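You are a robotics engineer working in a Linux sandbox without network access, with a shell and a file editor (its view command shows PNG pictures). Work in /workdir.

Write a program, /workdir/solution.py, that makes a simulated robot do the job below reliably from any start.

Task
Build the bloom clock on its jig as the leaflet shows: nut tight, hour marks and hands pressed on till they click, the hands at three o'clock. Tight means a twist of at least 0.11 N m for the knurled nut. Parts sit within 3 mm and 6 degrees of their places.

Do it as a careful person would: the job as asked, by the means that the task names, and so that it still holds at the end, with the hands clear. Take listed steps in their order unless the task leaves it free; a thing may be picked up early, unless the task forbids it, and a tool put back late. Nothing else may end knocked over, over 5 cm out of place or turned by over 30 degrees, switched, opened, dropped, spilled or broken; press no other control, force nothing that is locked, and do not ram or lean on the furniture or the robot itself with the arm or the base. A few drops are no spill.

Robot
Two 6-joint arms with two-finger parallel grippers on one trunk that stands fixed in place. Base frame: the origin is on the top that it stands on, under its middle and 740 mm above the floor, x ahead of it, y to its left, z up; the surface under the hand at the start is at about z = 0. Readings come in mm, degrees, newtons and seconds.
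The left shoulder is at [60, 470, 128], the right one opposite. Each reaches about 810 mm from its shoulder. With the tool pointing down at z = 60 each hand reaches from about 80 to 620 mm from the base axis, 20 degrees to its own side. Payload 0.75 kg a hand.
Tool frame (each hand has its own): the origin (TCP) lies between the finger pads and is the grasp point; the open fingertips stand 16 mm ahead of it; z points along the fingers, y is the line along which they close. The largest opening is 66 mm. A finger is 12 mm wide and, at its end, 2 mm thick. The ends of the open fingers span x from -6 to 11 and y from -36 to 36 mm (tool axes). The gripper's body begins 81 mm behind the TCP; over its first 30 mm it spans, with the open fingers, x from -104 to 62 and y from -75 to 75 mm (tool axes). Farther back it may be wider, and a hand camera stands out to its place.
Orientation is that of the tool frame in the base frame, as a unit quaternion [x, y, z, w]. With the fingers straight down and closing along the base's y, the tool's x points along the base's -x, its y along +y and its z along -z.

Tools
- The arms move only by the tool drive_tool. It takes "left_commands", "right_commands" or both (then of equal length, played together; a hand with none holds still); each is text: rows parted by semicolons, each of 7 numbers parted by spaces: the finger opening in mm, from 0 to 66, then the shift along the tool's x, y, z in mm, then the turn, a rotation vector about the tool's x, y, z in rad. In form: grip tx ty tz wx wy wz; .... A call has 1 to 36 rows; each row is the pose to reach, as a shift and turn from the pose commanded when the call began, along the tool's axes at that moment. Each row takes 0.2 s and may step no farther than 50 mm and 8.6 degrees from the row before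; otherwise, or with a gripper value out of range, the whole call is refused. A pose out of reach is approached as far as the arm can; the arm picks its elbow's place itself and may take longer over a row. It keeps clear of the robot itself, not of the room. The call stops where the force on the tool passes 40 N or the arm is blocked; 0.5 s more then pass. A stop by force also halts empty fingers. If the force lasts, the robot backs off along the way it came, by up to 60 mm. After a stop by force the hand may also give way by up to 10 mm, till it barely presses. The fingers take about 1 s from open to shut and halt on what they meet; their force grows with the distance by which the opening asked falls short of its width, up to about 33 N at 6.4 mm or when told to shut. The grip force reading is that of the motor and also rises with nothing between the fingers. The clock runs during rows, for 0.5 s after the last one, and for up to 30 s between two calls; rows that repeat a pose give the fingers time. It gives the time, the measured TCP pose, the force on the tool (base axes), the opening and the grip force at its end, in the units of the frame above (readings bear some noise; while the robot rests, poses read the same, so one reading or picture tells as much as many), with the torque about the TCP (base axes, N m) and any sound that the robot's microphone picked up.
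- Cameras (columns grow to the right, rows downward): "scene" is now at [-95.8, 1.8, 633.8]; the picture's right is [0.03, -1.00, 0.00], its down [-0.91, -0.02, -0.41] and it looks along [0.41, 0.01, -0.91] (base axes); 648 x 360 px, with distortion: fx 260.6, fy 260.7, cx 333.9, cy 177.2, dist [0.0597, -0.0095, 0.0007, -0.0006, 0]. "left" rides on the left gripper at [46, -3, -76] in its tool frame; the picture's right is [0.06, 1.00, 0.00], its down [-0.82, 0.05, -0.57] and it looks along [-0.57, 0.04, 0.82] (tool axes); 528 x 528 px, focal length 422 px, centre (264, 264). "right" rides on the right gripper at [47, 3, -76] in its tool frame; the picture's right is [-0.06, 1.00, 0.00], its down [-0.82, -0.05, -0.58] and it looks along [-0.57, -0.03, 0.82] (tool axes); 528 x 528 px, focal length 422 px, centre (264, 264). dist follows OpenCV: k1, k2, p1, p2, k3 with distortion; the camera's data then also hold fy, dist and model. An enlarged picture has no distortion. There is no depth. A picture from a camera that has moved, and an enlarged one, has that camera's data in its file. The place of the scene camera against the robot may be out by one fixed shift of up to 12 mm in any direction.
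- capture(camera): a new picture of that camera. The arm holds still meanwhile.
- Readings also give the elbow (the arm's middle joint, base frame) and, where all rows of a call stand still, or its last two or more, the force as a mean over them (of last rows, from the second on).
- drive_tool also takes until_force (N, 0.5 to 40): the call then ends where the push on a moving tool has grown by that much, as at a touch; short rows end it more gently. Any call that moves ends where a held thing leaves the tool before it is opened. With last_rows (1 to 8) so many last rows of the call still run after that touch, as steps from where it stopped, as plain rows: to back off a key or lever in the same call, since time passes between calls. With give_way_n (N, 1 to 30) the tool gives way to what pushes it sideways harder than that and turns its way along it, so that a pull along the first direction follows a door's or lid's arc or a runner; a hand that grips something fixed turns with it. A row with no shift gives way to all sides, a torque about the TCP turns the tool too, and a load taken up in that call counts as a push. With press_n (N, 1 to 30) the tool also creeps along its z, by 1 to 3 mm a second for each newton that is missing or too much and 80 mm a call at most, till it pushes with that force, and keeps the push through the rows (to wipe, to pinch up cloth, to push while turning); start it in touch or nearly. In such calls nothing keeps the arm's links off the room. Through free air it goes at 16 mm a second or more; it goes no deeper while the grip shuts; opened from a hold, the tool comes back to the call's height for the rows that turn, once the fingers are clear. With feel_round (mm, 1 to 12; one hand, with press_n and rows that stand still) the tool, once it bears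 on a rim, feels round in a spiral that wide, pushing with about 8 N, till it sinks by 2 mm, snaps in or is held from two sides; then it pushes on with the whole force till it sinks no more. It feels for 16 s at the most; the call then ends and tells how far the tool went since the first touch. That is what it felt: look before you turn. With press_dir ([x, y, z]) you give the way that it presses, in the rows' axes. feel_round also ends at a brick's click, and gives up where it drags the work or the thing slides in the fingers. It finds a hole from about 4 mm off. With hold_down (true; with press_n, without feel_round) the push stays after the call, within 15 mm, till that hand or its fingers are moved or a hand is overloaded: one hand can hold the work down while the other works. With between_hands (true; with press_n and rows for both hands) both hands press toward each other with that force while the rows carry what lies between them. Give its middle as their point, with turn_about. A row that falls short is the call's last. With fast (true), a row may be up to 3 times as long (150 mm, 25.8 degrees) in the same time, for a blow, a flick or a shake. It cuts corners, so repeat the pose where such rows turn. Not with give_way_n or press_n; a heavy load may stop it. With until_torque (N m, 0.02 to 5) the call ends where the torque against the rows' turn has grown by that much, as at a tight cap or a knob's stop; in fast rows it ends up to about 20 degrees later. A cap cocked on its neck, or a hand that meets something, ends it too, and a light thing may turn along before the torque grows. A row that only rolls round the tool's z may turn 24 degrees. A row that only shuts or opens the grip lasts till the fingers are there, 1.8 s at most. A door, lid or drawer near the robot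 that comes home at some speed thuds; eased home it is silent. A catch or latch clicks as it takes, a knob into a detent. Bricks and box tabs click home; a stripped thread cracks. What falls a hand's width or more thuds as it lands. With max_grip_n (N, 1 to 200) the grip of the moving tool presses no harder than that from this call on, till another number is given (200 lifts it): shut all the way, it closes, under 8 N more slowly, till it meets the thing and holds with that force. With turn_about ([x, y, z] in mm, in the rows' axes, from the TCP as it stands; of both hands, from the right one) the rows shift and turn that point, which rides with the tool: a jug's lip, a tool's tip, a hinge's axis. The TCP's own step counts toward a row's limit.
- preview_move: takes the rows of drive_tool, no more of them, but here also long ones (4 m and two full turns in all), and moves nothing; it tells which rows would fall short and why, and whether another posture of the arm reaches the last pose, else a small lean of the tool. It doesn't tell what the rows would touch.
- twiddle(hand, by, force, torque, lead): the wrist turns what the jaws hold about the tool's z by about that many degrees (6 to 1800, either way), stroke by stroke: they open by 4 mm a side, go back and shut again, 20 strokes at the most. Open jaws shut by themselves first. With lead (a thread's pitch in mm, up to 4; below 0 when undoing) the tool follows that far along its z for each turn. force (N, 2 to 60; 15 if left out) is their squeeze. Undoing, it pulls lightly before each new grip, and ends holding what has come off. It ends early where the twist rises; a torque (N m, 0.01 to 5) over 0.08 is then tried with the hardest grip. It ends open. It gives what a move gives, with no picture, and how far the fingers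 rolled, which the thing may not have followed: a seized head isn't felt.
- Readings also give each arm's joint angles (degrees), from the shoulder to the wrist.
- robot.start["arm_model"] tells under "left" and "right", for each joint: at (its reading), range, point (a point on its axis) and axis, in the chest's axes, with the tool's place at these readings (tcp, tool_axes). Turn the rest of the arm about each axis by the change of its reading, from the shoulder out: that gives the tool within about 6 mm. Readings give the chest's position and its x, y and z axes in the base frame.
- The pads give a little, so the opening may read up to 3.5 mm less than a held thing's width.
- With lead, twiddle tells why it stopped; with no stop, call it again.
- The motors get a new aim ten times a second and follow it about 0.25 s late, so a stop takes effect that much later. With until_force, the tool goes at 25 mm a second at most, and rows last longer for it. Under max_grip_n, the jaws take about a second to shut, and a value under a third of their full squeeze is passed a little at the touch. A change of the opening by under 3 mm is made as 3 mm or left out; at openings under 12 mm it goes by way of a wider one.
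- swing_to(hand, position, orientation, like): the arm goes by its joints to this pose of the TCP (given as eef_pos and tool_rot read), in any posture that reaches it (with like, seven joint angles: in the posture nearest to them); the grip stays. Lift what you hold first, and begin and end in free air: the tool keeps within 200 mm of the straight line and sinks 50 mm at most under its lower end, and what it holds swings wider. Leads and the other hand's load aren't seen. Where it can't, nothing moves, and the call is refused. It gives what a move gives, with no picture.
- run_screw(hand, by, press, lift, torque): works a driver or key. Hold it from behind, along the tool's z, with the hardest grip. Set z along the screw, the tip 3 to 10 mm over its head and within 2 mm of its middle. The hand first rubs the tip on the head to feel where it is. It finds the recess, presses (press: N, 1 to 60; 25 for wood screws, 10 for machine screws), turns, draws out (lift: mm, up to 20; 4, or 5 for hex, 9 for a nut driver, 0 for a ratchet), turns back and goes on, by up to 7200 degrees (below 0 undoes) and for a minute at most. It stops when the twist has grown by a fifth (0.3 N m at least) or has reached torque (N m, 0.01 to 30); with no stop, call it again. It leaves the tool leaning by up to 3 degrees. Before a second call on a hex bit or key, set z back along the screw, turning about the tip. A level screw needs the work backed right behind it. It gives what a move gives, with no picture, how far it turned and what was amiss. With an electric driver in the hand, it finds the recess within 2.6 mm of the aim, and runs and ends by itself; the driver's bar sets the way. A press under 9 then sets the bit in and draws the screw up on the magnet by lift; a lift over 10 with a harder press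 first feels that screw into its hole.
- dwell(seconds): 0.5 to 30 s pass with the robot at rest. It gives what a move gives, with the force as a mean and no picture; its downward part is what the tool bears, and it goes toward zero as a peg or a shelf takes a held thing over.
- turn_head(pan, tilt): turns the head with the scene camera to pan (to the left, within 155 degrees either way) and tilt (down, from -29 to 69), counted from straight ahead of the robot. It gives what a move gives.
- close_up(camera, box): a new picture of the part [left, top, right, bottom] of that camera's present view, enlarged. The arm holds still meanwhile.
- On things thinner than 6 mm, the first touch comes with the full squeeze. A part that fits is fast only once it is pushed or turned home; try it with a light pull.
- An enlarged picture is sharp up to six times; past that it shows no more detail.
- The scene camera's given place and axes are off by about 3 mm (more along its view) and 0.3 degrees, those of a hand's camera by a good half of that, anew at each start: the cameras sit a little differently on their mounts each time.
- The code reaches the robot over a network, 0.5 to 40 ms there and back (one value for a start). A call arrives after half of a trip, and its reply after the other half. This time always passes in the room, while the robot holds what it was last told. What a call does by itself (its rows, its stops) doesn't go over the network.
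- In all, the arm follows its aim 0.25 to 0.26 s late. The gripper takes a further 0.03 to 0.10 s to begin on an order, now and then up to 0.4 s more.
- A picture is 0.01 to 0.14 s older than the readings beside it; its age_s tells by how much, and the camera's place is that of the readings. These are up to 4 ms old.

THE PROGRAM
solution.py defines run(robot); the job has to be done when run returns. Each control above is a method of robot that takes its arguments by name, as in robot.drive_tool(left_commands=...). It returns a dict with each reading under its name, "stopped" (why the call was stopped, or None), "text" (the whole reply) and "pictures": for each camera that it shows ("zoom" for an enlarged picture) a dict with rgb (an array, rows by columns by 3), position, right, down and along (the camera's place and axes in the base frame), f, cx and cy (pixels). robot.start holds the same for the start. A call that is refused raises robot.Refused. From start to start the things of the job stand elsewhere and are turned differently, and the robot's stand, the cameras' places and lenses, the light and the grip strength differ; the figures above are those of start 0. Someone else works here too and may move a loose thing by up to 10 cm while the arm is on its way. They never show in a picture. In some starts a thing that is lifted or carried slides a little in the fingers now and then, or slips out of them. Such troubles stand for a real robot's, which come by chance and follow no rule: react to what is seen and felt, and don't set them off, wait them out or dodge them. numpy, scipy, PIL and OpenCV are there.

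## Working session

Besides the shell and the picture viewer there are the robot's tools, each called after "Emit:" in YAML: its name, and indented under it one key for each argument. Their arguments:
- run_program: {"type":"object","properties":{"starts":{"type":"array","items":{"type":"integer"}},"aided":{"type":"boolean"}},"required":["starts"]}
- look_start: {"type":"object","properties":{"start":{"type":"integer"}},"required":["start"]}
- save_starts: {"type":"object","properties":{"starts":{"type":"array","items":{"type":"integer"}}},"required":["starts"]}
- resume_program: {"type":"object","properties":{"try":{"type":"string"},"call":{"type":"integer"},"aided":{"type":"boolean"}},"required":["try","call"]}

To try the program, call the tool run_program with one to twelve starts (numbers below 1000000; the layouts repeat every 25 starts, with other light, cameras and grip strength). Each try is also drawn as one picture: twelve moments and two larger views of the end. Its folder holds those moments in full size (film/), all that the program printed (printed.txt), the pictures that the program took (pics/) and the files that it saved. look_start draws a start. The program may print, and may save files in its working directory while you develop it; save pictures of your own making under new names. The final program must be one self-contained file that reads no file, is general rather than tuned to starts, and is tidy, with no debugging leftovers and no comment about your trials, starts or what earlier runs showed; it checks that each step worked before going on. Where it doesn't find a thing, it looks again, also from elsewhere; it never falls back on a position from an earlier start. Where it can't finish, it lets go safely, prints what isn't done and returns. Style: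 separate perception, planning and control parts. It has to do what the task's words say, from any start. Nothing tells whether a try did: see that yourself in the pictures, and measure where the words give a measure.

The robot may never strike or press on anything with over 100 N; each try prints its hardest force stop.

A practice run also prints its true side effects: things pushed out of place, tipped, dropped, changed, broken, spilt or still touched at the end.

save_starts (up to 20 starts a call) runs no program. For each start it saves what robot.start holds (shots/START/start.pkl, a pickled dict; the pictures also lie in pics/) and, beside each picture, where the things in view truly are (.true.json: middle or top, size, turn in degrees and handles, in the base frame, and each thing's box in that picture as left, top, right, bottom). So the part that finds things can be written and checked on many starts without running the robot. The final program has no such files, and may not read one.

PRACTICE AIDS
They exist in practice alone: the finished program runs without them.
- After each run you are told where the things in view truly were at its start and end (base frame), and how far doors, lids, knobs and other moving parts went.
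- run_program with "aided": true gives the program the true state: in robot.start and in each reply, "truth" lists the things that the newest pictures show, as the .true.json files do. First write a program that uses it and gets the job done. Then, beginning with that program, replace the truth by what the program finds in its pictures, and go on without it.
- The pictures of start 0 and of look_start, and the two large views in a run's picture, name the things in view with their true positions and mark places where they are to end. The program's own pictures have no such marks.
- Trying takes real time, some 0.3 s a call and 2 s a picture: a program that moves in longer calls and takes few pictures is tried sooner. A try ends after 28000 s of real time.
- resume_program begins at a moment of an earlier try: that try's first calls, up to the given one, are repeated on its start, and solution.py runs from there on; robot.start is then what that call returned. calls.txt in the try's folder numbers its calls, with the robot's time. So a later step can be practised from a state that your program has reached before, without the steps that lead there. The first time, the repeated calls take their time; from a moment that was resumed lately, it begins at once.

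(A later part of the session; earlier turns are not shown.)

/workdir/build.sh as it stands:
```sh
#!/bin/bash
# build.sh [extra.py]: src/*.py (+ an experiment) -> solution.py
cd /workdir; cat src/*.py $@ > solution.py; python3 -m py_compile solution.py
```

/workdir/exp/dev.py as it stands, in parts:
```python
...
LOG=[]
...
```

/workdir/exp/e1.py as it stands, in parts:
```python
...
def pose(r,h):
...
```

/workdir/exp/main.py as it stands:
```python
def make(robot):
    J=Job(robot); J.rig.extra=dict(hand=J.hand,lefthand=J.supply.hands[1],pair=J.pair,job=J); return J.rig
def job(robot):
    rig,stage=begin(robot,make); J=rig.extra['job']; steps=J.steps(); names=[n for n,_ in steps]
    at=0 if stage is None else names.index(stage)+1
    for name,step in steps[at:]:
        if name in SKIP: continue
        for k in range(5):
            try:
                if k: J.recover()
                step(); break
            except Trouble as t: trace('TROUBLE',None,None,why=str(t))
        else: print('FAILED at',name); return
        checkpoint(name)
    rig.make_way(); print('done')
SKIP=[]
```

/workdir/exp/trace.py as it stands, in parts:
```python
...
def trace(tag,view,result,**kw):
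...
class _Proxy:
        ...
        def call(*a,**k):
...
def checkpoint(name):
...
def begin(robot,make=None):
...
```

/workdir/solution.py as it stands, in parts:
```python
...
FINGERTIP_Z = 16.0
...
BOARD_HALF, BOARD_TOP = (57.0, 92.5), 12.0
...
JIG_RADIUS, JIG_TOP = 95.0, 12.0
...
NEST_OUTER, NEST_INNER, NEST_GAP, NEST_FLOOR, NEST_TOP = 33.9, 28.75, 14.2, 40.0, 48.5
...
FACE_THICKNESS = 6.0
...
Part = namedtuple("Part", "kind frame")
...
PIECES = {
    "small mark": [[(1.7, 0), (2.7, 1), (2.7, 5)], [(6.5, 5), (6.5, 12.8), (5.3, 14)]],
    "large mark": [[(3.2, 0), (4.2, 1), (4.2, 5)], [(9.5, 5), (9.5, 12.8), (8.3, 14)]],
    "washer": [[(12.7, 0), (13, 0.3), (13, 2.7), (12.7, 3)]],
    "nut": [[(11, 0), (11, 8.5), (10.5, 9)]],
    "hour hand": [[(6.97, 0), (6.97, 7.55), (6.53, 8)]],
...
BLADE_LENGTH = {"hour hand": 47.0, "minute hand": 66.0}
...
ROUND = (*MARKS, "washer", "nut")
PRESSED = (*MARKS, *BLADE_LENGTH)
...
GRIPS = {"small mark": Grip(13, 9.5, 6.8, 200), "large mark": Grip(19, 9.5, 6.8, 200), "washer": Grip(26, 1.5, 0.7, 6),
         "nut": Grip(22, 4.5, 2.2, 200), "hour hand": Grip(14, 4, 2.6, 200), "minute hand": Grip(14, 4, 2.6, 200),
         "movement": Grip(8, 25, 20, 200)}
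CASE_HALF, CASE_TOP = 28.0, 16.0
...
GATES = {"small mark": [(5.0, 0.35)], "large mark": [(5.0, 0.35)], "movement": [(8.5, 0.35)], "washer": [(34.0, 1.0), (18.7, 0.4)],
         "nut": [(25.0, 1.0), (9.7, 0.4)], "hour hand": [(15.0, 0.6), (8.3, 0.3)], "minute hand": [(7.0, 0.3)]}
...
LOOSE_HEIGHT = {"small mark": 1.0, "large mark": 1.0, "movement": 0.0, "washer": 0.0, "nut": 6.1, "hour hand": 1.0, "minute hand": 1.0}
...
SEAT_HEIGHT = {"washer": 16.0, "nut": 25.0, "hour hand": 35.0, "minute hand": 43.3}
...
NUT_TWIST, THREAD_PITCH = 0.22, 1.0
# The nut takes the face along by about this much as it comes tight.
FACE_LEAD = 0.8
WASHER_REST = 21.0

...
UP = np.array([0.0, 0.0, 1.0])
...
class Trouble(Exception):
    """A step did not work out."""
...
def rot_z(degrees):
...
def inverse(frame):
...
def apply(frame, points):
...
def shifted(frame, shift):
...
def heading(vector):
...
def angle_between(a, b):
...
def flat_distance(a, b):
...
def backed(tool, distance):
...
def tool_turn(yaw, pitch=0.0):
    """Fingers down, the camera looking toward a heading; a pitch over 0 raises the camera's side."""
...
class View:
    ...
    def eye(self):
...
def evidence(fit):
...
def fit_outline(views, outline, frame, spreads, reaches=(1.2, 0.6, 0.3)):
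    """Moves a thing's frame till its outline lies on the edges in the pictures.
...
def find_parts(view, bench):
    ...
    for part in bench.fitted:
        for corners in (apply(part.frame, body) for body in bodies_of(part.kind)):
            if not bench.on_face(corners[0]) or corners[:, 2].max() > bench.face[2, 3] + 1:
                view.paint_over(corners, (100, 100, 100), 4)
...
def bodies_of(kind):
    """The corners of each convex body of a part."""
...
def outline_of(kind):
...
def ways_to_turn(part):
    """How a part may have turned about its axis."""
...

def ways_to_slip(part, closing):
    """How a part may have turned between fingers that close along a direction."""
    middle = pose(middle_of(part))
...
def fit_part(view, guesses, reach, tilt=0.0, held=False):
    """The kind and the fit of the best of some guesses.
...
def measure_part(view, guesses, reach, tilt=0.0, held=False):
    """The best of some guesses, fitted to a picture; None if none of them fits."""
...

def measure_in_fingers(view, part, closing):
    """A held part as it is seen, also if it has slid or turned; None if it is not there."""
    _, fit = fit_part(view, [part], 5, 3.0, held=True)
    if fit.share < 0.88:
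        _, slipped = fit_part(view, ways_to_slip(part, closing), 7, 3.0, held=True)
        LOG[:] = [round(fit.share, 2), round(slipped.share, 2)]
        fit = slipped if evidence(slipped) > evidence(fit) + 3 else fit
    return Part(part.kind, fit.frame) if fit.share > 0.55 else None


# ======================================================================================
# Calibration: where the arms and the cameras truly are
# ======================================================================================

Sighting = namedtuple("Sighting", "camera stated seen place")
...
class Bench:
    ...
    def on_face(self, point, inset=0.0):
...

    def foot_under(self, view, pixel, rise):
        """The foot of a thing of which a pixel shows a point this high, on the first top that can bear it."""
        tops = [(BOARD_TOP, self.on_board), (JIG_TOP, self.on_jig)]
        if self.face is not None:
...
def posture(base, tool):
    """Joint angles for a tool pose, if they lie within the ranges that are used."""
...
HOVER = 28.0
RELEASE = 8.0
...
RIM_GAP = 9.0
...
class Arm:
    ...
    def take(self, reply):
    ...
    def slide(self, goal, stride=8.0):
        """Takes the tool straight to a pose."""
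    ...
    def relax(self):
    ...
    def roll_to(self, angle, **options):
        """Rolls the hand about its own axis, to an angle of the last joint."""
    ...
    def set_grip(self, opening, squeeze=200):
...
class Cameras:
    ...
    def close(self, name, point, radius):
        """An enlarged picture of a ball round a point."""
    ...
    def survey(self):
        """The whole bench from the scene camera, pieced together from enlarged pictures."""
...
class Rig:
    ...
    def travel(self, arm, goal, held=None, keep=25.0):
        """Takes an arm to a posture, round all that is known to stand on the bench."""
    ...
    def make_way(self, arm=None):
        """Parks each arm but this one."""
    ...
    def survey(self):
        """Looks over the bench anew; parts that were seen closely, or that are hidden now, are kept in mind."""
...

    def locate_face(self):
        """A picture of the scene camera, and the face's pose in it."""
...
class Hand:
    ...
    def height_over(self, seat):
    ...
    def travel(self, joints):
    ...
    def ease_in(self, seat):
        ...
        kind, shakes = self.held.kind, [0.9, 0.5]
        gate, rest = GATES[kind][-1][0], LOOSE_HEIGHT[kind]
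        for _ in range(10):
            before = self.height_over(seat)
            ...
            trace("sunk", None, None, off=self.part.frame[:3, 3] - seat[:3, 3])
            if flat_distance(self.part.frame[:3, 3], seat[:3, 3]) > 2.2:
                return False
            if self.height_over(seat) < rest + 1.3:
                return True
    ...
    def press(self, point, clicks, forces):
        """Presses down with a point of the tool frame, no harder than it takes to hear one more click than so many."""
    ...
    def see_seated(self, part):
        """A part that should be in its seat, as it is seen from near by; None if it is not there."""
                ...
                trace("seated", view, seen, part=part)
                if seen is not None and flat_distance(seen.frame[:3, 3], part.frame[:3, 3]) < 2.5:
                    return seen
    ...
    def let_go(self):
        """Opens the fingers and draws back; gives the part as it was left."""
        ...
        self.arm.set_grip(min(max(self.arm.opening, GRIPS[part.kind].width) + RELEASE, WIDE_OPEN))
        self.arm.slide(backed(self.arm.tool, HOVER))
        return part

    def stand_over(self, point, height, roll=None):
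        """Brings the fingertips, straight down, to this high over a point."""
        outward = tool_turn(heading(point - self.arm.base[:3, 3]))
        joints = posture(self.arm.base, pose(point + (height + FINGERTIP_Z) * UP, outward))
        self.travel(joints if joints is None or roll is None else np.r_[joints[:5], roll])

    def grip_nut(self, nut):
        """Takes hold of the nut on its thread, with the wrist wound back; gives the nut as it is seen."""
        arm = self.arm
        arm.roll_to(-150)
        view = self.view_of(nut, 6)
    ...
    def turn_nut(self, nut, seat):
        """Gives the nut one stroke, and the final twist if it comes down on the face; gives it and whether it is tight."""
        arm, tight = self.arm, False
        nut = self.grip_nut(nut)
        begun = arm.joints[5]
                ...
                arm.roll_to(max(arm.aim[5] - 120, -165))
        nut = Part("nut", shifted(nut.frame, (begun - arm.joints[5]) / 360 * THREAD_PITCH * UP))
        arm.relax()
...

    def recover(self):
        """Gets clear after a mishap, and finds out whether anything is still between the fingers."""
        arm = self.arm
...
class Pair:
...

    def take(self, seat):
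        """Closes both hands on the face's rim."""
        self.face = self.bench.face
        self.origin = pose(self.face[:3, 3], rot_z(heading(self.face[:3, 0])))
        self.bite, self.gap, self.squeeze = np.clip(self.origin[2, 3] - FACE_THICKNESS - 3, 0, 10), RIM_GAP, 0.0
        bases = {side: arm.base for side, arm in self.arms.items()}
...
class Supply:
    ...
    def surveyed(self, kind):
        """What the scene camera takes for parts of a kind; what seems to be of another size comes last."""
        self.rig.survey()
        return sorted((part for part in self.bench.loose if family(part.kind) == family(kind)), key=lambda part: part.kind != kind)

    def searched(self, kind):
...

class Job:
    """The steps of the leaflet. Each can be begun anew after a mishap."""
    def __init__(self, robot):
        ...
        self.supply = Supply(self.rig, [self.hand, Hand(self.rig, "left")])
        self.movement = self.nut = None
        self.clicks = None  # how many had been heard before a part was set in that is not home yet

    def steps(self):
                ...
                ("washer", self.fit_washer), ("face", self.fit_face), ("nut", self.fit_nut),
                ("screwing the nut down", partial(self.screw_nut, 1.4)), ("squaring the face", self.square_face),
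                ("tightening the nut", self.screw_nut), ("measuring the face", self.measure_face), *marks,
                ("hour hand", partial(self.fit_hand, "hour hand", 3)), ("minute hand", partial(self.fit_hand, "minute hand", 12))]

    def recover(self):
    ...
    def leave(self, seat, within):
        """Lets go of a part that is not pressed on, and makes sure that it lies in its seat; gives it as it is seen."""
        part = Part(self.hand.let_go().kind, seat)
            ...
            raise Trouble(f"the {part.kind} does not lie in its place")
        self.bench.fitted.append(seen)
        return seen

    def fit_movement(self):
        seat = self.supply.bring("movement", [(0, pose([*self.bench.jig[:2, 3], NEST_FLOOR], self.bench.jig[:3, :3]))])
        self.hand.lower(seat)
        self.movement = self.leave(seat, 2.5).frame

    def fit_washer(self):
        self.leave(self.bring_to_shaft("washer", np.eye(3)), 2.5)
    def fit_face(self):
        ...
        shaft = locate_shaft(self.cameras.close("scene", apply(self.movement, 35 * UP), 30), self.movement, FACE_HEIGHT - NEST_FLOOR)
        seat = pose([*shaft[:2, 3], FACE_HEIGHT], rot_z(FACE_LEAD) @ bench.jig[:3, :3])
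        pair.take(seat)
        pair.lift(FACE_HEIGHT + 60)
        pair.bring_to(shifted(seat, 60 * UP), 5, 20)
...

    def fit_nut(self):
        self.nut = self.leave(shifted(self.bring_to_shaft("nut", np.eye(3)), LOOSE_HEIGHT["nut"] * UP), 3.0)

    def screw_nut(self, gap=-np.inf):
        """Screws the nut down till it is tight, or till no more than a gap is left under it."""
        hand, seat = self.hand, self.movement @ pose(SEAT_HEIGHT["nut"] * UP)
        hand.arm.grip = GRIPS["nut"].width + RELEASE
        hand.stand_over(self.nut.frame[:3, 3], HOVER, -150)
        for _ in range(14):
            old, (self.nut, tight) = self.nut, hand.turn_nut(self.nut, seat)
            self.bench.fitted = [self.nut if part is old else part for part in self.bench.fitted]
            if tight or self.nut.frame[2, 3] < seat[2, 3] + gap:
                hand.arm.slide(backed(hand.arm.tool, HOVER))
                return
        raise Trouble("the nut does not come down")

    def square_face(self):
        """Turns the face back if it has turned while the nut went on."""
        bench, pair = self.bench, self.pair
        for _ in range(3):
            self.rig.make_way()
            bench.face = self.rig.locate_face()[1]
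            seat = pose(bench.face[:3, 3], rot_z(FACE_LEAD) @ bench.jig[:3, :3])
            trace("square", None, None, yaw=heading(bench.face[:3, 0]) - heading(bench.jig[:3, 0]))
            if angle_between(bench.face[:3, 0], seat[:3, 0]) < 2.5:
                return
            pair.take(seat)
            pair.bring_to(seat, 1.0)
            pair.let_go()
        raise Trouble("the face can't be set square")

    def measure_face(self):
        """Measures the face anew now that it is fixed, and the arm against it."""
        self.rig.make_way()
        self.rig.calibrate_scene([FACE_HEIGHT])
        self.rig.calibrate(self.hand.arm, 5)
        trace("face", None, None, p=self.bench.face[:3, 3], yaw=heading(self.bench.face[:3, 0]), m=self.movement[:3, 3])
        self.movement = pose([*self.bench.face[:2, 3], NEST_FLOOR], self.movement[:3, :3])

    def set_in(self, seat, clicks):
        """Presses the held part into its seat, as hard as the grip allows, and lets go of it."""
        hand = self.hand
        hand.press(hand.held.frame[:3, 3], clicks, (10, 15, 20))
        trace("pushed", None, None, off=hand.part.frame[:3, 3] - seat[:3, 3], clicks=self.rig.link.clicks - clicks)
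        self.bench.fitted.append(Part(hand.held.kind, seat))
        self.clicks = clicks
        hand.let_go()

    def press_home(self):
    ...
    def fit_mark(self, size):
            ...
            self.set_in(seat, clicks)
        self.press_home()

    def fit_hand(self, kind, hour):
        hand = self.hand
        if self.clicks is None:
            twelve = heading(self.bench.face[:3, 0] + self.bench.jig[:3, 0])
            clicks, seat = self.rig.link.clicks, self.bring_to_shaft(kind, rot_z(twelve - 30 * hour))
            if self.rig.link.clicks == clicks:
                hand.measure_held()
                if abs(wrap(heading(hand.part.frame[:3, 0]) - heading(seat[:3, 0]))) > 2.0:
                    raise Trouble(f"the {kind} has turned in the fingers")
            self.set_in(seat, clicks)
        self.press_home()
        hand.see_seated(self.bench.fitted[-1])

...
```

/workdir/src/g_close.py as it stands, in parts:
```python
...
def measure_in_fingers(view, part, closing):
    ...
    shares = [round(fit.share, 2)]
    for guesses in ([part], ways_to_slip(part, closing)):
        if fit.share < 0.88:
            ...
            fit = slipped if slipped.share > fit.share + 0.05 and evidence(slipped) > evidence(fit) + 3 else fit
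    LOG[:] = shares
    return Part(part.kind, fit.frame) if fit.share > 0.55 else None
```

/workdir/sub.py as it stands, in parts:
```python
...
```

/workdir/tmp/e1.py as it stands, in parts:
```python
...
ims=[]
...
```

```bash
cd /workdir; cat > tmp/ed.py <<'E'
from sub import *
# slides
sub('g_close','''def ways_to_slip(part, closing):
    """How a part may have turned between fingers that close along a direction."""''','''def ways_to_slide(part):
    """How a part may have slid down between the fingers."""
    return [Part(part.kind, shifted(part.frame, -depth * UP)) for depth in range(0, 17 if part.kind == "movement" else 7, 2)]


def ways_to_pivot(part, closing):
    """How a part may have turned between fingers that close along a direction."""''')
between('g_close','''    for guesses in ([part], ways_to_slip(part, closing)):''','    LOG[:] = shares','''    for guess in (lambda: ways_to_slide(part), lambda: ways_to_pivot(part, closing), lambda: ways_to_pivot(Part(part.kind, fit.frame), closing)):
        if fit.share < 0.88:
            _, slipped = fit_part(view, guess(), 7, 3.0, held=True)
            shares.append(round(slipped.share, 2))
            fit = slipped if slipped.share > fit.share + 0.05 and evidence(slipped) > evidence(fit) + 3 else fit
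''')
between('g_close','def measure_in_fingers',None,'''def measure_in_fingers(view, part, closing):
    """A held part as it is seen, also if it has slid or turned; None if it is not there."""
    def bettered(fit, guesses):
        other = fit if fit.share > 0.88 else fit_part(view, guesses, 7, 3.0, held=True)[1]
        return other if other.share > fit.share + 0.05 and evidence(other) > evidence(fit) + 3 else fit

    fit = fit_outline([view], outline_of(part.kind), part.frame, (2, 2, 2, 3, 3, 3 * (part.kind not in ROUND)))
    shares = [round(fit.share, 2)]
    fit = bettered(fit, ways_to_slide(part))
    shares.append(round(fit.share, 2))
    fit = bettered(fit, ways_to_pivot(part, closing) + ways_to_pivot(Part(part.kind, fit.frame), closing))
    LOG[:] = shares + [round(fit.share, 2)]
    return Part(part.kind, fit.frame) if fit.share > 0.55 else None
''')
sub('b_dims','''# The nut takes the face along by about this much as it comes tight.
FACE_LEAD = 0.8
''','')
# tops
sub('k_bench','''    def foot_under(self, view, pixel, rise):''','''    def on_nest(self, point, inset=0.0):
        return self.jig is not None and np.all(np.abs(apply(inverse(self.jig), point)[:2]) < NEST_OUTER - inset)

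    def foot_under(self, view, pixel, rise):''')
sub('k_bench','''tops = [(BOARD_TOP, self.on_board), (JIG_TOP, self.on_jig)]''','''tops = [(NEST_FLOOR + CASE_TOP * bool(self.fitted), self.on_nest), (BOARD_TOP, self.on_board), (JIG_TOP, self.on_jig)]''')
sub('f_survey','''        for corners in (apply(part.frame, body) for body in bodies_of(part.kind)):
            if not bench.on_face(corners[0]) or corners[:, 2].max() > bench.face[2, 3] + 1:''','''        bodies = map(turned_body, PIECES[part.kind]) if part.kind == "movement" else bodies_of(part.kind)
        for corners in (apply(part.frame, body) for body in bodies):
            if not bench.on_face(corners[0]) or corners[:, 2].max() > bench.face[2, 3] + 1:''')
# pair
sub('r_pair','''    def take(self, seat):
        """Closes both hands on the face's rim."""''','''    def take(self, seat, deepest=10.0):
        """Closes both hands on the face's rim, with the fingertips no farther under it than this."""''')
sub('r_pair','np.clip(self.origin[2, 3] - FACE_THICKNESS - 3, 0, 10), RIM_GAP','min(max(self.origin[2, 3] - FACE_THICKNESS - 3, 0), deepest), RIM_GAP')
# hand
sub('q_hand','''        gate, rest = GATES[kind][-1][0], LOOSE_HEIGHT[kind]
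''','''        gate, rest, clicks = GATES[kind][-1][0], LOOSE_HEIGHT[kind], self.rig.link.clicks
''')
sub('q_hand','''            if flat_distance(self.part.frame[:3, 3], seat[:3, 3]) > 2.2:
                return False
''','''            if kind in PRESSED and self.rig.link.clicks > clicks:
                return True
            if flat_distance(self.part.frame[:3, 3], seat[:3, 3]) > 2.2:
                return False
''')
sub('q_hand','''if seen is not None and flat_distance(seen.frame[:3, 3], part.frame[:3, 3]) < 2.5:''','''if seen is not None and flat_distance(seen.frame[:3, 3], part.frame[:3, 3]) < 2.5 and seen.frame[2, 3] > part.frame[2, 3] - 3:''')
sub('q_hand','''    def grip_nut(self, nut):
        """Takes hold of the nut on its thread, with the wrist wound back; gives the nut as it is seen."""
        arm = self.arm
        arm.roll_to(-150)''','''    def grip_nut(self, nut, roll):
        """Takes hold of the nut on its thread, with the wrist at a roll; gives the nut as it is seen."""
        arm = self.arm
        arm.roll_to(roll)''')
sub('q_hand','nut = self.grip_nut(nut)','nut = self.grip_nut(nut, -150)')
between('q_hand','''        nut = Part("nut", shifted(nut.frame, (begun''','    def recover(self):','''        return self.release_nut(nut, arm.joints[5] - begun), tight

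    def undo_nut(self, nut):
        """Undoes the nut by half a turn, and gives it as it then sits."""
        nut = self.grip_nut(nut, 90)
        self.arm.roll_to(-90)
        return self.release_nut(nut, -180)

    def release_nut(self, nut, turned):
        self.arm.relax()
        self.arm.set_grip(GRIPS["nut"].width + RELEASE)
        return Part("nut", shifted(nut.frame, -turned / 360 * THREAD_PITCH * UP))

''')
sub('q_hand','''    def stand_over(self, point, height, roll=None):
        """Brings the fingertips, straight down, to this high over a point."""
        outward = tool_turn(heading(point - self.arm.base[:3, 3]))
        joints = posture(self.arm.base, pose(point + (height + FINGERTIP_Z) * UP, outward))
        self.travel(joints if joints is None or roll is None else np.r_[joints[:5], roll])
''','''    def stand_over(self, nut, roll):
        """Brings the open fingers, straight down, to over the nut."""
        arm, point = self.arm, nut.frame[:3, 3]
        joints = posture(arm.base, pose(point + (HOVER + FINGERTIP_Z) * UP, tool_turn(heading(point - arm.base[:3, 3]))))
        arm.grip = GRIPS["nut"].width + RELEASE
        self.travel(joints if joints is None else np.r_[joints[:5], roll])

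    def draw_back(self):
        self.arm.slide(backed(self.arm.tool, HOVER))
''')
sub('q_hand','''        self.arm.slide(backed(self.arm.tool, HOVER))
        return part''','''        self.draw_back()
        return part''')
# job
sub('s_job','''        self.movement = self.nut = None
''','''        self.movement = None
        self.tight = False
''')
sub('s_job','''                ("screwing the nut down", partial(self.screw_nut, 1.4)), ("squaring the face", self.square_face),
                ("tightening the nut", self.screw_nut), ("measuring the face", self.measure_face), *marks,
                ("hour hand", partial(self.fit_hand, "hour hand", 3)), ("minute hand", partial(self.fit_hand, "minute hand", 12))]
''','''                ("screwing the nut down", partial(self.screw_nut, 1.4)), ("tightening the nut", self.tighten_nut),
                ("measuring the face", self.measure_face), *marks, ("hour hand", partial(self.fit_hand, "hour hand", 3)),
                ("minute hand", partial(self.fit_hand, "minute hand", 12)), ("looking the clock over", self.look_over)]
''')
sub('s_job','rot_z(FACE_LEAD) @ bench.jig[:3, :3])\n        pair.take(seat)\n        pair.lift','bench.jig[:3, :3])\n        pair.take(seat)\n        pair.lift')
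sub('s_job','''"""Lets go of a part that is not pressed on, and makes sure that it lies in its seat; gives it as it is seen."""''','''"""Lets go of a part that is not pressed on, and makes sure that it lies in its seat."""''')
sub('s_job','''        self.bench.fitted.append(seen)
        return seen
''','''        self.bench.fitted.append(seen)
''')
sub('s_job','''        self.movement = self.leave(seat, 2.5).frame
''','''        self.leave(seat, 2.5)
        self.movement = self.bench.fitted[-1].frame
''')
between('s_job','    def fit_nut(self):','    def measure_face','''    def fit_nut(self):
        self.leave(shifted(self.bring_to_shaft("nut", np.eye(3)), LOOSE_HEIGHT["nut"] * UP), 3.0)

    def screw_nut(self, gap=-np.inf):
        """Screws the nut down till it is tight, or till no more than a gap is left under it."""
        hand, fitted, seat = self.hand, self.bench.fitted, self.movement @ pose(SEAT_HEIGHT["nut"] * UP)
        hand.stand_over(fitted[-1], -150)
        for _ in range(14):
            fitted[-1], self.tight = hand.turn_nut(fitted[-1], seat)
            if self.tight or fitted[-1].frame[2, 3] < seat[2, 3] + gap:
                hand.draw_back()
                return
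        raise Trouble("the nut does not come down")

    def square_face(self):
        """Turns the face square on its shaft, with the nut eased if it is tight."""
        hand, pair, bench = self.hand, self.pair, self.bench
        if self.tight:
            hand.stand_over(bench.fitted[-1], 90)
            bench.fitted[-1], self.tight = hand.undo_nut(bench.fitted[-1]), False
            hand.draw_back()
            self.rig.find_face()
        seat = pose(bench.face[:3, 3], bench.jig[:3, :3])
        pair.take(seat, deepest=-1.0)
        pair.bring_to(seat, 1.0)
        pair.let_go()

    def tighten_nut(self):
        """Tightens the nut on the face, which has to be square before and after."""
        for _ in range(8):
            self.rig.find_face()
            trace("square", None, None, yaw=heading(self.bench.face[:3, 0]) - heading(self.bench.jig[:3, 0]))
            if angle_between(self.bench.face[:3, 0], self.bench.jig[:3, 0]) > (3.0 if self.tight else 2.0):
                self.square_face()
            elif self.tight:
                return
            else:
                self.screw_nut()
        raise Trouble("the face can't be fixed square")

''')
sub('s_job','''        self.rig.survey()
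        bench.face = self.rig.locate_face()[1]
''','''        self.rig.survey()
        self.rig.find_face()
''')
sub('p_rig','''    def locate_face(self):''','''    def find_face(self):
        self.make_way()
        self.bench.face = self.locate_face()[1]

    def locate_face(self):''')
sub('s_job','''        hand.press(hand.held.frame[:3, 3], clicks, (10, 15, 20))
''','''        try:
            hand.press(hand.held.frame[:3, 3], clicks, (10, 15, 20))
        except Stopped:
            if hand.height_over(seat) > 3:
                raise
''')
sub('s_job','''        self.press_home()
        hand.see_seated(self.bench.fitted[-1])
''','''        self.press_home()

    def look_over(self):
        """Takes both arms clear, and makes sure that each mark and each hand is to be seen in its place."""
        self.rig.make_way()
        view = self.cameras.close("scene", self.bench.face[:3, 3], 105)
        for part in (part for part in self.bench.fitted if part.kind in PRESSED):
            seen = measure_part(view, ways_to_turn(part), 3)
            trace("over", view if part is self.bench.fitted[-1] else None, seen, part=part)
            seen = seen or self.hand.see_seated(part)
            if seen is None or part.kind in BLADE_LENGTH and angle_between(seen.frame[:3, 0], part.frame[:3, 0]) > 5:
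                raise Trouble(f"a {part.kind} is not to be seen in its place")
        self.rig.make_way()
''')
open('src/t_run.py','w').write('''

def worked(name, action):
    """Does something, and tells whether it went through; prints what went wrong."""
    try:
        action()
    except (Trouble, ArithmeticError, LookupError, RuntimeError, TypeError, ValueError, cv2.error) as trouble:
        print(f"{name}: {trouble}")
        trace("TROUBLE", None, None, why=why(trouble))
        return False
    return True


def carried_out(job, name, step):
    """Tries a step till it is done, getting clear after each mishap; tells whether it is done."""
    for _ in range(TRIES):
        if worked(name, step):
            checkpoint(name)
            return True
        any(worked("getting clear", job.recover) for _ in range(3))
    return False


def run(robot):
    job = Job(robot)
    steps = job.steps()
    while steps and carried_out(job, *steps[0]):
        steps.pop(0)
    if steps:
        worked("letting go", job.supply.empty_hands)
        worked("parking", job.rig.make_way)
        print("Not done:", ", ".join(name for name, _ in steps))
    else:
        print("The clock is built.")
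''')
sub('s_job','''    def recover(self):
        for hand in self.hands:''','''    def empty_hands(self):
        for hand in self.hands:
            if hand.held is not None:
                self.put_away(hand)

    def recover(self):
        for hand in self.hands:''')
sub('s_job','''class Job:''','''class Job:''')
sub('t_run','''

def worked''','''

TRIES = 8


def worked''')
open('exp/main.py','w').write('''def make(robot):
    J=Job(robot); J.rig.extra=dict(hand=J.hand,lefthand=J.supply.hands[1],pair=J.pair,job=J); return J.rig
def why(t):
    import traceback
    return str(t) if isinstance(t,Trouble) else 'Error '+traceback.format_exc()
def job(robot):
    rig,stage=begin(robot,make); J=rig.extra['job']; steps=J.steps(); names=[n for n,_ in steps]
    at=0 if stage is None else names.index(stage)+1
    for name,step in steps[at:]:
        if name in SKIP: continue
        if not carried_out(J,name,step):
            print('FAILED at',name); trace('FAILED',None,None)
            if not GO_ON: return
        if name==STOP: break
    rig.make_way(); print('done')
SKIP=[]; STOP=None; GO_ON=False
_print=print
def print(*a):
    if a and ': ' not in str(a[0]): _print(*a)
''')
open('final.sh','w').write('''#!/bin/bash
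# the final file: src without the development lines
cd /workdir; cat src/*.py | grep -v '^ *\\(trace(\\|LOG\\|shares = \\[round\\|shares.append\\|checkpoint(\\)' | cat -s - > /dev/null
cat src/*.py | grep -v '^ *\\(trace(\\|LOG\\|shares = \\[round\\|shares.append\\|checkpoint(\\)' > solution.py; python3 -m py_compile solution.py
''')
E
python3 tmp/ed.py; chmod +x final.sh; sed -i '3d' final.sh; cat final.sh; ./build.sh exp/trace.py exp/main.py && python3 tmp/e1.py; python3 tmp/e2.py "held m"; grep -n "self.nut\b" src/*.py
```

```text
#!/bin/bash
# the final file: src without the development lines
cat src/*.py | grep -v '^ *\(trace(\|LOG\|shares = \[round\|shares.append\|checkpoint(\)' > solution.py; python3 -m py_compile solution.py
[0.16, 0.96, 0.96] [  0.23  -0.36 -12.38]
[0.94, 0.94, 0.94] [-0.3  -1.26 -7.91]
[0.8, 0.89, 0.89] [ 0.46 -0.21 -6.22]
[0.47, 0.84, 0.84] [ 0.5   1.99 -4.7 ]
[0.78, 0.78, 0.78] [-0.04 -0.03  0.05]
[0.91, 0.91, 0.91] [ 0.07 -0.18  0.14]
movement first 16 med [ 0.92 -0.03  0.16 -0.13  0.04] mad [0.04 0.07 0.2  0.19 0.3 ] sd [0.06 0.06 0.21 0.16 3.  ] min share 0.75
movement 20 med [ 0.9   0.01 -0.02  0.07  0.14] mad [0.04 0.04 0.05 0.07 0.07] sd [0.05 0.36 0.04 1.48 0.76] min share 0.78
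minute hand first 13 med [ 0.97 -0.05 -0.14  0.13  0.52] mad [0.01 0.04 0.25 0.18 0.23] sd [0.03 0.09 0.26 0.43 0.3 ] min share 0.88
minute hand 13 med [ 0.98 -0.03  0.    0.07  0.31] mad [0.03 0.13 0.05 0.29 0.21] sd [0.04 0.16 0.05 0.45 0.83] min share 0.87
/038_start0 244 [0.88, 0.88, 0.93] [ 0.49  0.09 -1.46] 3.4
043_start12 7 [0.92, 0.92, 0.92] [-0.21 -0.13  1.01] 0.2
043_start13 7 [0.5, 0.84, 0.84] [-1.18  0.03  5.  ] 2.6
043_start13 8 [0.65, 0.86, 0.86] [-1.21  0.02  4.95] 2.8
/043_start2 7 [0.78, 0.78, 0.78] [ 0.02  0.02 -0.01] 0.1
```

```bash
cd /workdir; cat > exp/stress.py <<'E'

# practice only: let parts fall at random moments of a carry, and leave the face skewed
TRIES=4; GO_ON=True; P_DROP=0.3; SKEW=True
_start=int(os.getcwd().split('start')[-1].split('_')[0]); _rng=np.random.default_rng(_start+int(os.path.basename(os.getcwd())[:3])*1000)
_drop=dict(on=False,row=None,done=set(),step=None)
_co=carried_out
def carried_out(job,name,step):
    _drop['step']=name; return _co(job,name,step)
_hover=Hand.hover
def hover(self,seats):
    p=P_DROP*(2.2 if self.held.kind not in MARKS else 1)
    if _drop['step'] not in _drop['done'] and len(seats)<9 and seats[0][1][2,3]>30:
        _drop['done'].add(_drop['step']); _drop['on']=_rng.random()<p
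    try: return _hover(self,seats)
    finally: _drop['on']=False
Hand.hover=hover
_follow=Arm.follow
def follow(self,way,stride=42.0):
    if not (_drop['on'] and self.grip==0): return _follow(self,way,stride)
    _drop['on']=False; postures=[]
    for start,end in zip([self.joints,*way],way):
        length,turn=leg_size(self.base,start,end); postures+=[start+s*(end-start) for s in gentle_shares(max(length/stride,turn/7.0))]
    aims=short_steps({self:self.aims_through(postures)})[self]; k=int(_rng.integers(1,len(aims)-2)); aims=aims[:k+5]
    if len(aims)>36: self.drive(aims[:-20]); k-=len(aims)-20; aims=aims[-20:]
    rows=self.rows(aims).split('; '); wide=self.opening+7
    rows=[r if i<k else ' '.join([f'{wide:.1f}']+r.split()[1:]) for i,r in enumerate(rows)]
    self.take(self.link.call('drive_tool',**{self.side+'_commands':'; '.join(rows)})); self.rest()
    trace('DROP',None,None,at=tool_pose(self.base,aims[min(k+1,len(aims)-1)]+self.offsets)[:3,3],step=_drop['step'])
    self.set_grip(0); raise Stopped('test drop')
Arm.follow=follow
_tighten=Job.tighten_nut
def tighten_nut(self):
    if SKEW and _start%2==0 and 'skew' not in _drop['done']:
        _drop['done'].add('skew'); jig=self.bench.jig; self.bench.jig=jig@pose(rotation=rot_z(_rng.choice([-8,8])))
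        try: _tighten(self)
        finally: self.bench.jig=jig
    _tighten(self)
Job.tighten_nut=tighten_nut
E
./build.sh exp/trace.py exp/main.py exp/stress.py
```

```text
(no output)
```

Emit:
run_program:
  starts: [14,15,16,17,18,19]

```text
start 14: the program ran to its end; ended at 1906 s after 1527 calls; force stops 0; side effects: none; picture: runs/044_start14/film.png
truly, at the start (base frame, mm): clock movement middle [159.0, -157.0, 25.0], turned -178.0 degrees; rubber washer middle [403.0, -357.0, 23.0], turned -90.0 degrees; painted clock face middle [314.0, 135.0, 48.0], turned -55.0 degrees; knurled nut middle [150.0, -249.0, 5.0], turned -77.0 degrees; large hour mark middle [477.0, -224.0, 7.0], turned -157.0 degrees; large hour mark middle [439.0, -247.0, 14.0], turned -90.0 degrees; small hour mark middle [256.0, -352.0, 7.0], turned -82.0 degrees; small hour mark middle [356.0, -428.0, 7.0], turned -12.0 degrees; large hour mark middle [439.0, -283.0, 14.0], turned -90.0 degrees; large hour mark middle [524.0, -244.0, 7.0], turned -88.0 degrees; hour hand middle [204.0, -322.0, 4.0], turned 102.0 degrees; minute hand middle [250.0, -433.0, 4.0], turned -44.0 degrees; oak frame strip middle [362.0, 463.0, 11.0], turned -179.0 degrees; oak frame strip middle [358.0, 515.0, 11.0], turned 0.0 degrees; oak frame strip middle [358.0, 411.0, 11.0], turned -1.0 degrees; oak frame strip middle [362.0, 359.0, 11.0], turned 180.0 degrees
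truly, at the end (base frame, mm): clock movement middle [358.0, -59.0, 65.0], turned 180.0 degrees; painted clock face middle [359.0, -60.0, 62.0], turned -90.0 degrees; knurled nut middle [358.0, -59.0, 69.0], turned -100.0 degrees; large hour mark middle [433.0, -59.0, 67.0], turned -111.0 degrees; small hour mark middle [423.0, -22.0, 67.0], turned -155.0 degrees; small hour mark middle [322.0, -124.0, 67.0], turned -142.0 degrees; large hour mark middle [359.0, -134.0, 67.0], turned -75.0 degrees; small hour mark middle [396.0, -124.0, 67.0], turned -66.0 degrees; small hour mark middle [295.0, -97.0, 67.0], turned 31.0 degrees; large hour mark middle [285.0, -60.0, 67.0], turned -77.0 degrees; small hour mark middle [395.0, 5.0, 67.0], turned 139.0 degrees; small hour mark middle [423.0, -96.0, 67.0], turned -59.0 degrees; large hour mark middle [358.0, 14.0, 67.0], turned -25.0 degrees; small hour mark middle [321.0, 4.0, 67.0], turned 75.0 degrees; small hour mark middle [295.0, -23.0, 67.0], turned 90.0 degrees; hour hand middle [296.0, -242.0, 6.0], turned -126.0 degrees
FAILED at hour hand
done

start 15: the program ran to its end; ended at 1790 s after 1498 calls; force stops 0; side effects: none; picture: runs/044_start15/film.png
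truly, at the start (base frame, mm): clock movement middle [170.0, -348.0, 25.0], turned 155.0 degrees; rubber washer middle [353.0, -357.0, 23.0], turned -90.0 degrees; painted clock face middle [370.0, 182.0, 48.0], turned -119.0 degrees; knurled nut middle [223.0, -174.0, 5.0], turned -50.0 degrees; large hour mark middle [432.0, -138.0, 7.0], turned 24.0 degrees; small hour mark middle [285.0, -223.0, 6.0], turned 92.0 degrees; small hour mark middle [353.0, -247.0, 14.0], turned -19.0 degrees; large hour mark middle [389.0, -247.0, 14.0], turned -90.0 degrees; small hour mark middle [317.0, -283.0, 14.0], turned -90.0 degrees; small hour mark middle [317.0, -319.0, 14.0], turned -90.0 degrees; large hour mark middle [389.0, -283.0, 14.0], turned -90.0 degrees; small hour mark middle [353.0, -211.0, 14.0], turned -90.0 degrees; small hour mark middle [458.0, -182.0, 7.0], turned 152.0 degrees; large hour mark middle [367.0, -422.0, 7.0], turned -111.0 degrees; small hour mark middle [439.0, -241.0, 7.0], turned -35.0 degrees; small hour mark middle [444.0, -296.0, 7.0], turned 121.0 degrees
truly, at the end (base frame, mm): clock movement middle [307.0, -61.0, 65.0], turned -90.0 degrees; painted clock face middle [308.0, -61.0, 62.0], turned -89.0 degrees; knurled nut middle [307.0, -61.0, 70.0], turned 174.0 degrees; large hour mark middle [382.0, -59.0, 67.0], turned -38.0 degrees; small hour mark middle [57.0, -157.0, 7.0], turned 89.0 degrees; small hour mark middle [272.0, -126.0, 67.0], turned 5.0 degrees; large hour mark middle [310.0, -135.0, 67.0], turned -67.0 degrees; small hour mark middle [245.0, -100.0, 67.0], turned -62.0 degrees; small hour mark middle [346.0, -124.0, 67.0], turned -73.0 degrees; large hour mark middle [306.0, 13.0, 67.0], turned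 -103.0 degrees; small hour mark middle [243.0, -26.0, 67.0], turned -78.0 degrees; small hour mark middle [269.0, 2.0, 67.0], turned -176.0 degrees; large hour mark middle [234.0, -63.0, 67.0], turned -64.0 degrees; small hour mark middle [373.0, -96.0, 67.0], turned -17.0 degrees; small hour mark middle [418.0, -258.0, 7.0], turned 37.0 degrees; hour hand middle [307.0, -81.0, 79.0], turned -90.0 degrees
FAILED at nut
FAILED at screwing the nut down
FAILED at tightening the nut
FAILED at small mark 7
FAILED at small mark 8
FAILED at minute hand
done

start 16: the program ran to its end; ended at 2567 s after 1919 calls; force stops 0; side effects: none; picture: runs/044_start16/film.png
truly, at the start (base frame, mm): clock movement middle [470.0, -237.0, 25.0], turned -165.0 degrees; rubber washer middle [357.0, -359.0, 23.0], turned -91.0 degrees; painted clock face middle [278.0, 109.0, 48.0], turned -62.0 degrees; knurled nut middle [112.0, -159.0, 5.0], turned -77.0 degrees; large hour mark middle [402.0, -185.0, 8.0], turned 176.0 degrees; small hour mark middle [323.0, -248.0, 14.0], turned -91.0 degrees; large hour mark middle [395.0, -250.0, 14.0], turned -91.0 degrees; large hour mark middle [394.0, -286.0, 14.0], turned -91.0 degrees; small hour mark middle [360.0, -213.0, 14.0], turned -91.0 degrees; small hour mark middle [290.0, -276.0, 6.0], turned -91.0 degrees; large hour mark middle [394.0, -322.0, 14.0], turned -91.0 degrees; small hour mark middle [358.0, -285.0, 14.0], turned -91.0 degrees; hour hand middle [151.0, -228.0, 4.0], turned -67.0 degrees; minute hand middle [218.0, -395.0, 4.0], turned 41.0 degrees; oak frame strip middle [312.0, 463.0, 11.0], turned -179.0 degrees; oak frame strip middle [308.0, 515.0, 11.0], turned 0.0 degrees
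truly, at the end (base frame, mm): rubber washer middle [472.0, -335.0, 2.0], turned 80.0 degrees; painted clock face middle [308.0, -60.0, 62.0], turned -90.0 degrees; knurled nut middle [308.0, -59.0, 69.0], turned 174.0 degrees; large hour mark middle [308.0, 14.0, 67.0], turned 108.0 degrees; small hour mark middle [243.0, -96.0, 67.0], turned -79.0 degrees; large hour mark middle [307.0, -134.0, 67.0], turned -61.0 degrees; small hour mark middle [271.0, 5.0, 67.0], turned -78.0 degrees; small hour mark middle [372.0, -97.0, 67.0], turned 75.0 degrees; large hour mark middle [234.0, -59.0, 67.0], turned -63.0 degrees; small hour mark middle [244.0, -22.0, 67.0], turned -61.0 degrees; small hour mark middle [345.0, 4.0, 67.0], turned -47.0 degrees; large hour mark middle [156.0, -151.0, 10.0], turned -90.0 degrees; small hour mark middle [270.0, -123.0, 67.0], turned -61.0 degrees; small hour mark middle [344.0, -124.0, 67.0], turned -73.0 degrees; hour hand middle [308.0, -79.0, 81.0], turned -90.0 degrees; minute hand middle [337.0, -59.0, 90.0], turned -90.0 degrees
FAILED at washer
FAILED at large mark 4
FAILED at small mark 8
done

start 17: the program ran to its end; ended at 1491 s after 1243 calls; force stops 0; side effects: none; picture: runs/044_start17/film.png
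truly, at the start (base frame, mm): clock movement middle [431.0, 17.0, 25.0], turned 81.0 degrees; rubber washer middle [353.0, -357.0, 23.0], turned -90.0 degrees; painted clock face middle [210.0, 151.0, 48.0], turned -62.0 degrees; knurled nut middle [207.0, -170.0, 5.0], turned 68.0 degrees; large hour mark middle [482.0, -80.0, 7.0], turned -9.0 degrees; small hour mark middle [182.0, -59.0, 7.0], turned -130.0 degrees; large hour mark middle [389.0, -247.0, 14.0], turned -90.0 degrees; small hour mark middle [212.0, -295.0, 7.0], turned 171.0 degrees; small hour mark middle [317.0, -319.0, 14.0], turned -90.0 degrees; large hour mark middle [472.0, -305.0, 7.0], turned -132.0 degrees; small hour mark middle [447.0, -237.0, 7.0], turned -121.0 degrees; large hour mark middle [474.0, -379.0, 7.0], turned -180.0 degrees; small hour mark middle [353.0, -283.0, 14.0], turned -90.0 degrees; small hour mark middle [441.0, -342.0, 7.0], turned 151.0 degrees; hour hand middle [114.0, -302.0, 4.0], turned -86.0 degrees; minute hand middle [228.0, -416.0, 4.0], turned -41.0 degrees
truly, at the end (base frame, mm): painted clock face middle [307.0, -60.0, 62.0], turned -90.0 degrees; knurled nut middle [308.0, -61.0, 69.0], turned 63.0 degrees; large hour mark middle [307.0, 14.0, 67.0], turned 30.0 degrees; small hour mark middle [345.0, -124.0, 67.0], turned -83.0 degrees; small hour mark middle [344.0, 4.0, 67.0], turned -139.0 degrees; large hour mark middle [233.0, -61.0, 67.0], turned -59.0 degrees; small hour mark middle [372.0, -97.0, 67.0], turned 171.0 degrees; small hour mark middle [169.0, -233.0, 7.0], turned 46.0 degrees; large hour mark middle [308.0, -134.0, 67.0], turned -117.0 degrees; small hour mark middle [243.0, -24.0, 67.0], turned -36.0 degrees; small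 hour mark middle [270.0, 4.0, 67.0], turned -91.0 degrees; large hour mark middle [381.0, -60.0, 67.0], turned -134.0 degrees; small hour mark middle [271.0, -125.0, 67.0], turned -60.0 degrees; small hour mark middle [243.0, -98.0, 67.0], turned -165.0 degrees; hour hand middle [308.0, -81.0, 79.0], turned -89.0 degrees; minute hand middle [337.0, -61.0, 87.0], turned -90.0 degrees
FAILED at small mark 8
done

start 18: the program ran to its end; ended at 2302 s after 1705 calls; force stops 0; side effects: none; picture: runs/044_start18/film.png
truly, at the start (base frame, mm): clock movement middle [232.0, -170.0, 25.0], turned 135.0 degrees; rubber washer middle [403.0, -357.0, 23.0], turned -90.0 degrees; painted clock face middle [272.0, 141.0, 48.0], turned -95.0 degrees; knurled nut middle [121.0, -159.0, 5.0], turned 19.0 degrees; large hour mark middle [460.0, -139.0, 7.0], turned -33.0 degrees; small hour mark middle [332.0, -161.0, 7.0], turned 130.0 degrees; small hour mark middle [315.0, -218.0, 7.0], turned 24.0 degrees; large hour mark middle [502.0, -227.0, 7.0], turned 27.0 degrees; small hour mark middle [228.0, -240.0, 7.0], turned 66.0 degrees; small hour mark middle [258.0, -330.0, 7.0], turned 94.0 degrees; large hour mark middle [439.0, -283.0, 14.0], turned -90.0 degrees; small hour mark middle [411.0, -168.0, 7.0], turned 22.0 degrees; small hour mark middle [439.0, -249.0, 14.0], turned -30.0 degrees; large hour mark middle [573.0, -236.0, 7.0], turned -101.0 degrees; small hour mark middle [403.0, -283.0, 14.0], turned -90.0 degrees; small hour mark middle [403.0, -319.0, 14.0], turned -90.0 degrees
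truly, at the end (base frame, mm): clock movement middle [358.0, -60.0, 68.0], turned 90.0 degrees; rubber washer middle [400.0, -361.0, 25.0], turned -88.0 degrees; painted clock face middle [358.0, -60.0, 62.0], turned -89.0 degrees; knurled nut middle [358.0, -60.0, 69.0], turned 19.0 degrees; large hour mark middle [432.0, -60.0, 67.0], turned -92.0 degrees; small hour mark middle [423.0, -97.0, 67.0], turned 101.0 degrees; small hour mark middle [322.0, -125.0, 67.0], turned 42.0 degrees; large hour mark middle [359.0, -134.0, 67.0], turned 12.0 degrees; small hour mark middle [295.0, -98.0, 67.0], turned 66.0 degrees; small hour mark middle [294.0, -24.0, 67.0], turned 121.0 degrees; large hour mark middle [284.0, -61.0, 67.0], turned -60.0 degrees; small hour mark middle [321.0, 4.0, 67.0], turned 77.0 degrees; small hour mark middle [422.0, -23.0, 67.0], turned 92.0 degrees; large hour mark middle [358.0, 14.0, 67.0], turned -130.0 degrees; small hour mark middle [395.0, 4.0, 67.0], turned -124.0 degrees; small hour mark middle [396.0, -124.0, 67.0], turned -75.0 degrees
FAILED at washer
FAILED at hour hand
done

start 19: the program ran to its end; ended at 1953 s after 1552 calls; force stops 0; side effects: none; picture: runs/044_start19/film.png
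truly, at the start (base frame, mm): clock movement middle [148.0, -87.0, 25.0], turned -32.0 degrees; rubber washer middle [353.0, -357.0, 23.0], turned -90.0 degrees; painted clock face middle [224.0, 201.0, 48.0], turned -112.0 degrees; knurled nut middle [169.0, -217.0, 5.0], turned -167.0 degrees; large hour mark middle [389.0, -211.0, 14.0], turned -90.0 degrees; small hour mark middle [317.0, -211.0, 14.0], turned -90.0 degrees; small hour mark middle [474.0, -84.0, 7.0], turned -80.0 degrees; large hour mark middle [389.0, -247.0, 14.0], turned -90.0 degrees; small hour mark middle [317.0, -283.0, 14.0], turned -90.0 degrees; small hour mark middle [222.0, -219.0, 7.0], turned 60.0 degrees; large hour mark middle [389.0, -283.0, 14.0], turned -90.0 degrees; small hour mark middle [321.0, -162.0, 7.0], turned -162.0 degrees; large hour mark middle [441.0, -313.0, 7.0], turned -24.0 degrees; small hour mark middle [197.0, -306.0, 7.0], turned -89.0 degrees; small hour mark middle [260.0, -344.0, 6.0], turned -63.0 degrees; hour hand middle [297.0, -416.0, 4.0], turned -138.0 degrees
truly, at the end (base frame, mm): clock movement middle [308.0, -60.0, 65.0], turned 90.0 degrees; painted clock face middle [307.0, -60.0, 62.0], turned -89.0 degrees; knurled nut middle [308.0, -60.0, 69.0], turned -177.0 degrees; large hour mark middle [381.0, -58.0, 67.0], turned -74.0 degrees; small hour mark middle [346.0, -123.0, 67.0], turned -89.0 degrees; small hour mark middle [343.0, 5.0, 67.0], turned -64.0 degrees; large hour mark middle [233.0, -62.0, 67.0], turned -75.0 degrees; small hour mark middle [372.0, -96.0, 67.0], turned -74.0 degrees; small hour mark middle [242.0, -24.0, 67.0], turned 83.0 degrees; large hour mark middle [306.0, 14.0, 67.0], turned -133.0 degrees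; small hour mark middle [244.0, -98.0, 67.0], turned -31.0 degrees; small hour mark middle [272.0, -125.0, 67.0], turned -25.0 degrees; large hour mark middle [309.0, -134.0, 67.0], turned 23.0 degrees; small hour mark middle [269.0, 3.0, 67.0], turned 110.0 degrees; small hour mark middle [370.0, -22.0, 67.0], turned 42.0 degrees; hour hand middle [370.0, -356.0, 18.0], turned -63.0 degrees
FAILED at hour hand
FAILED at minute hand
done
```

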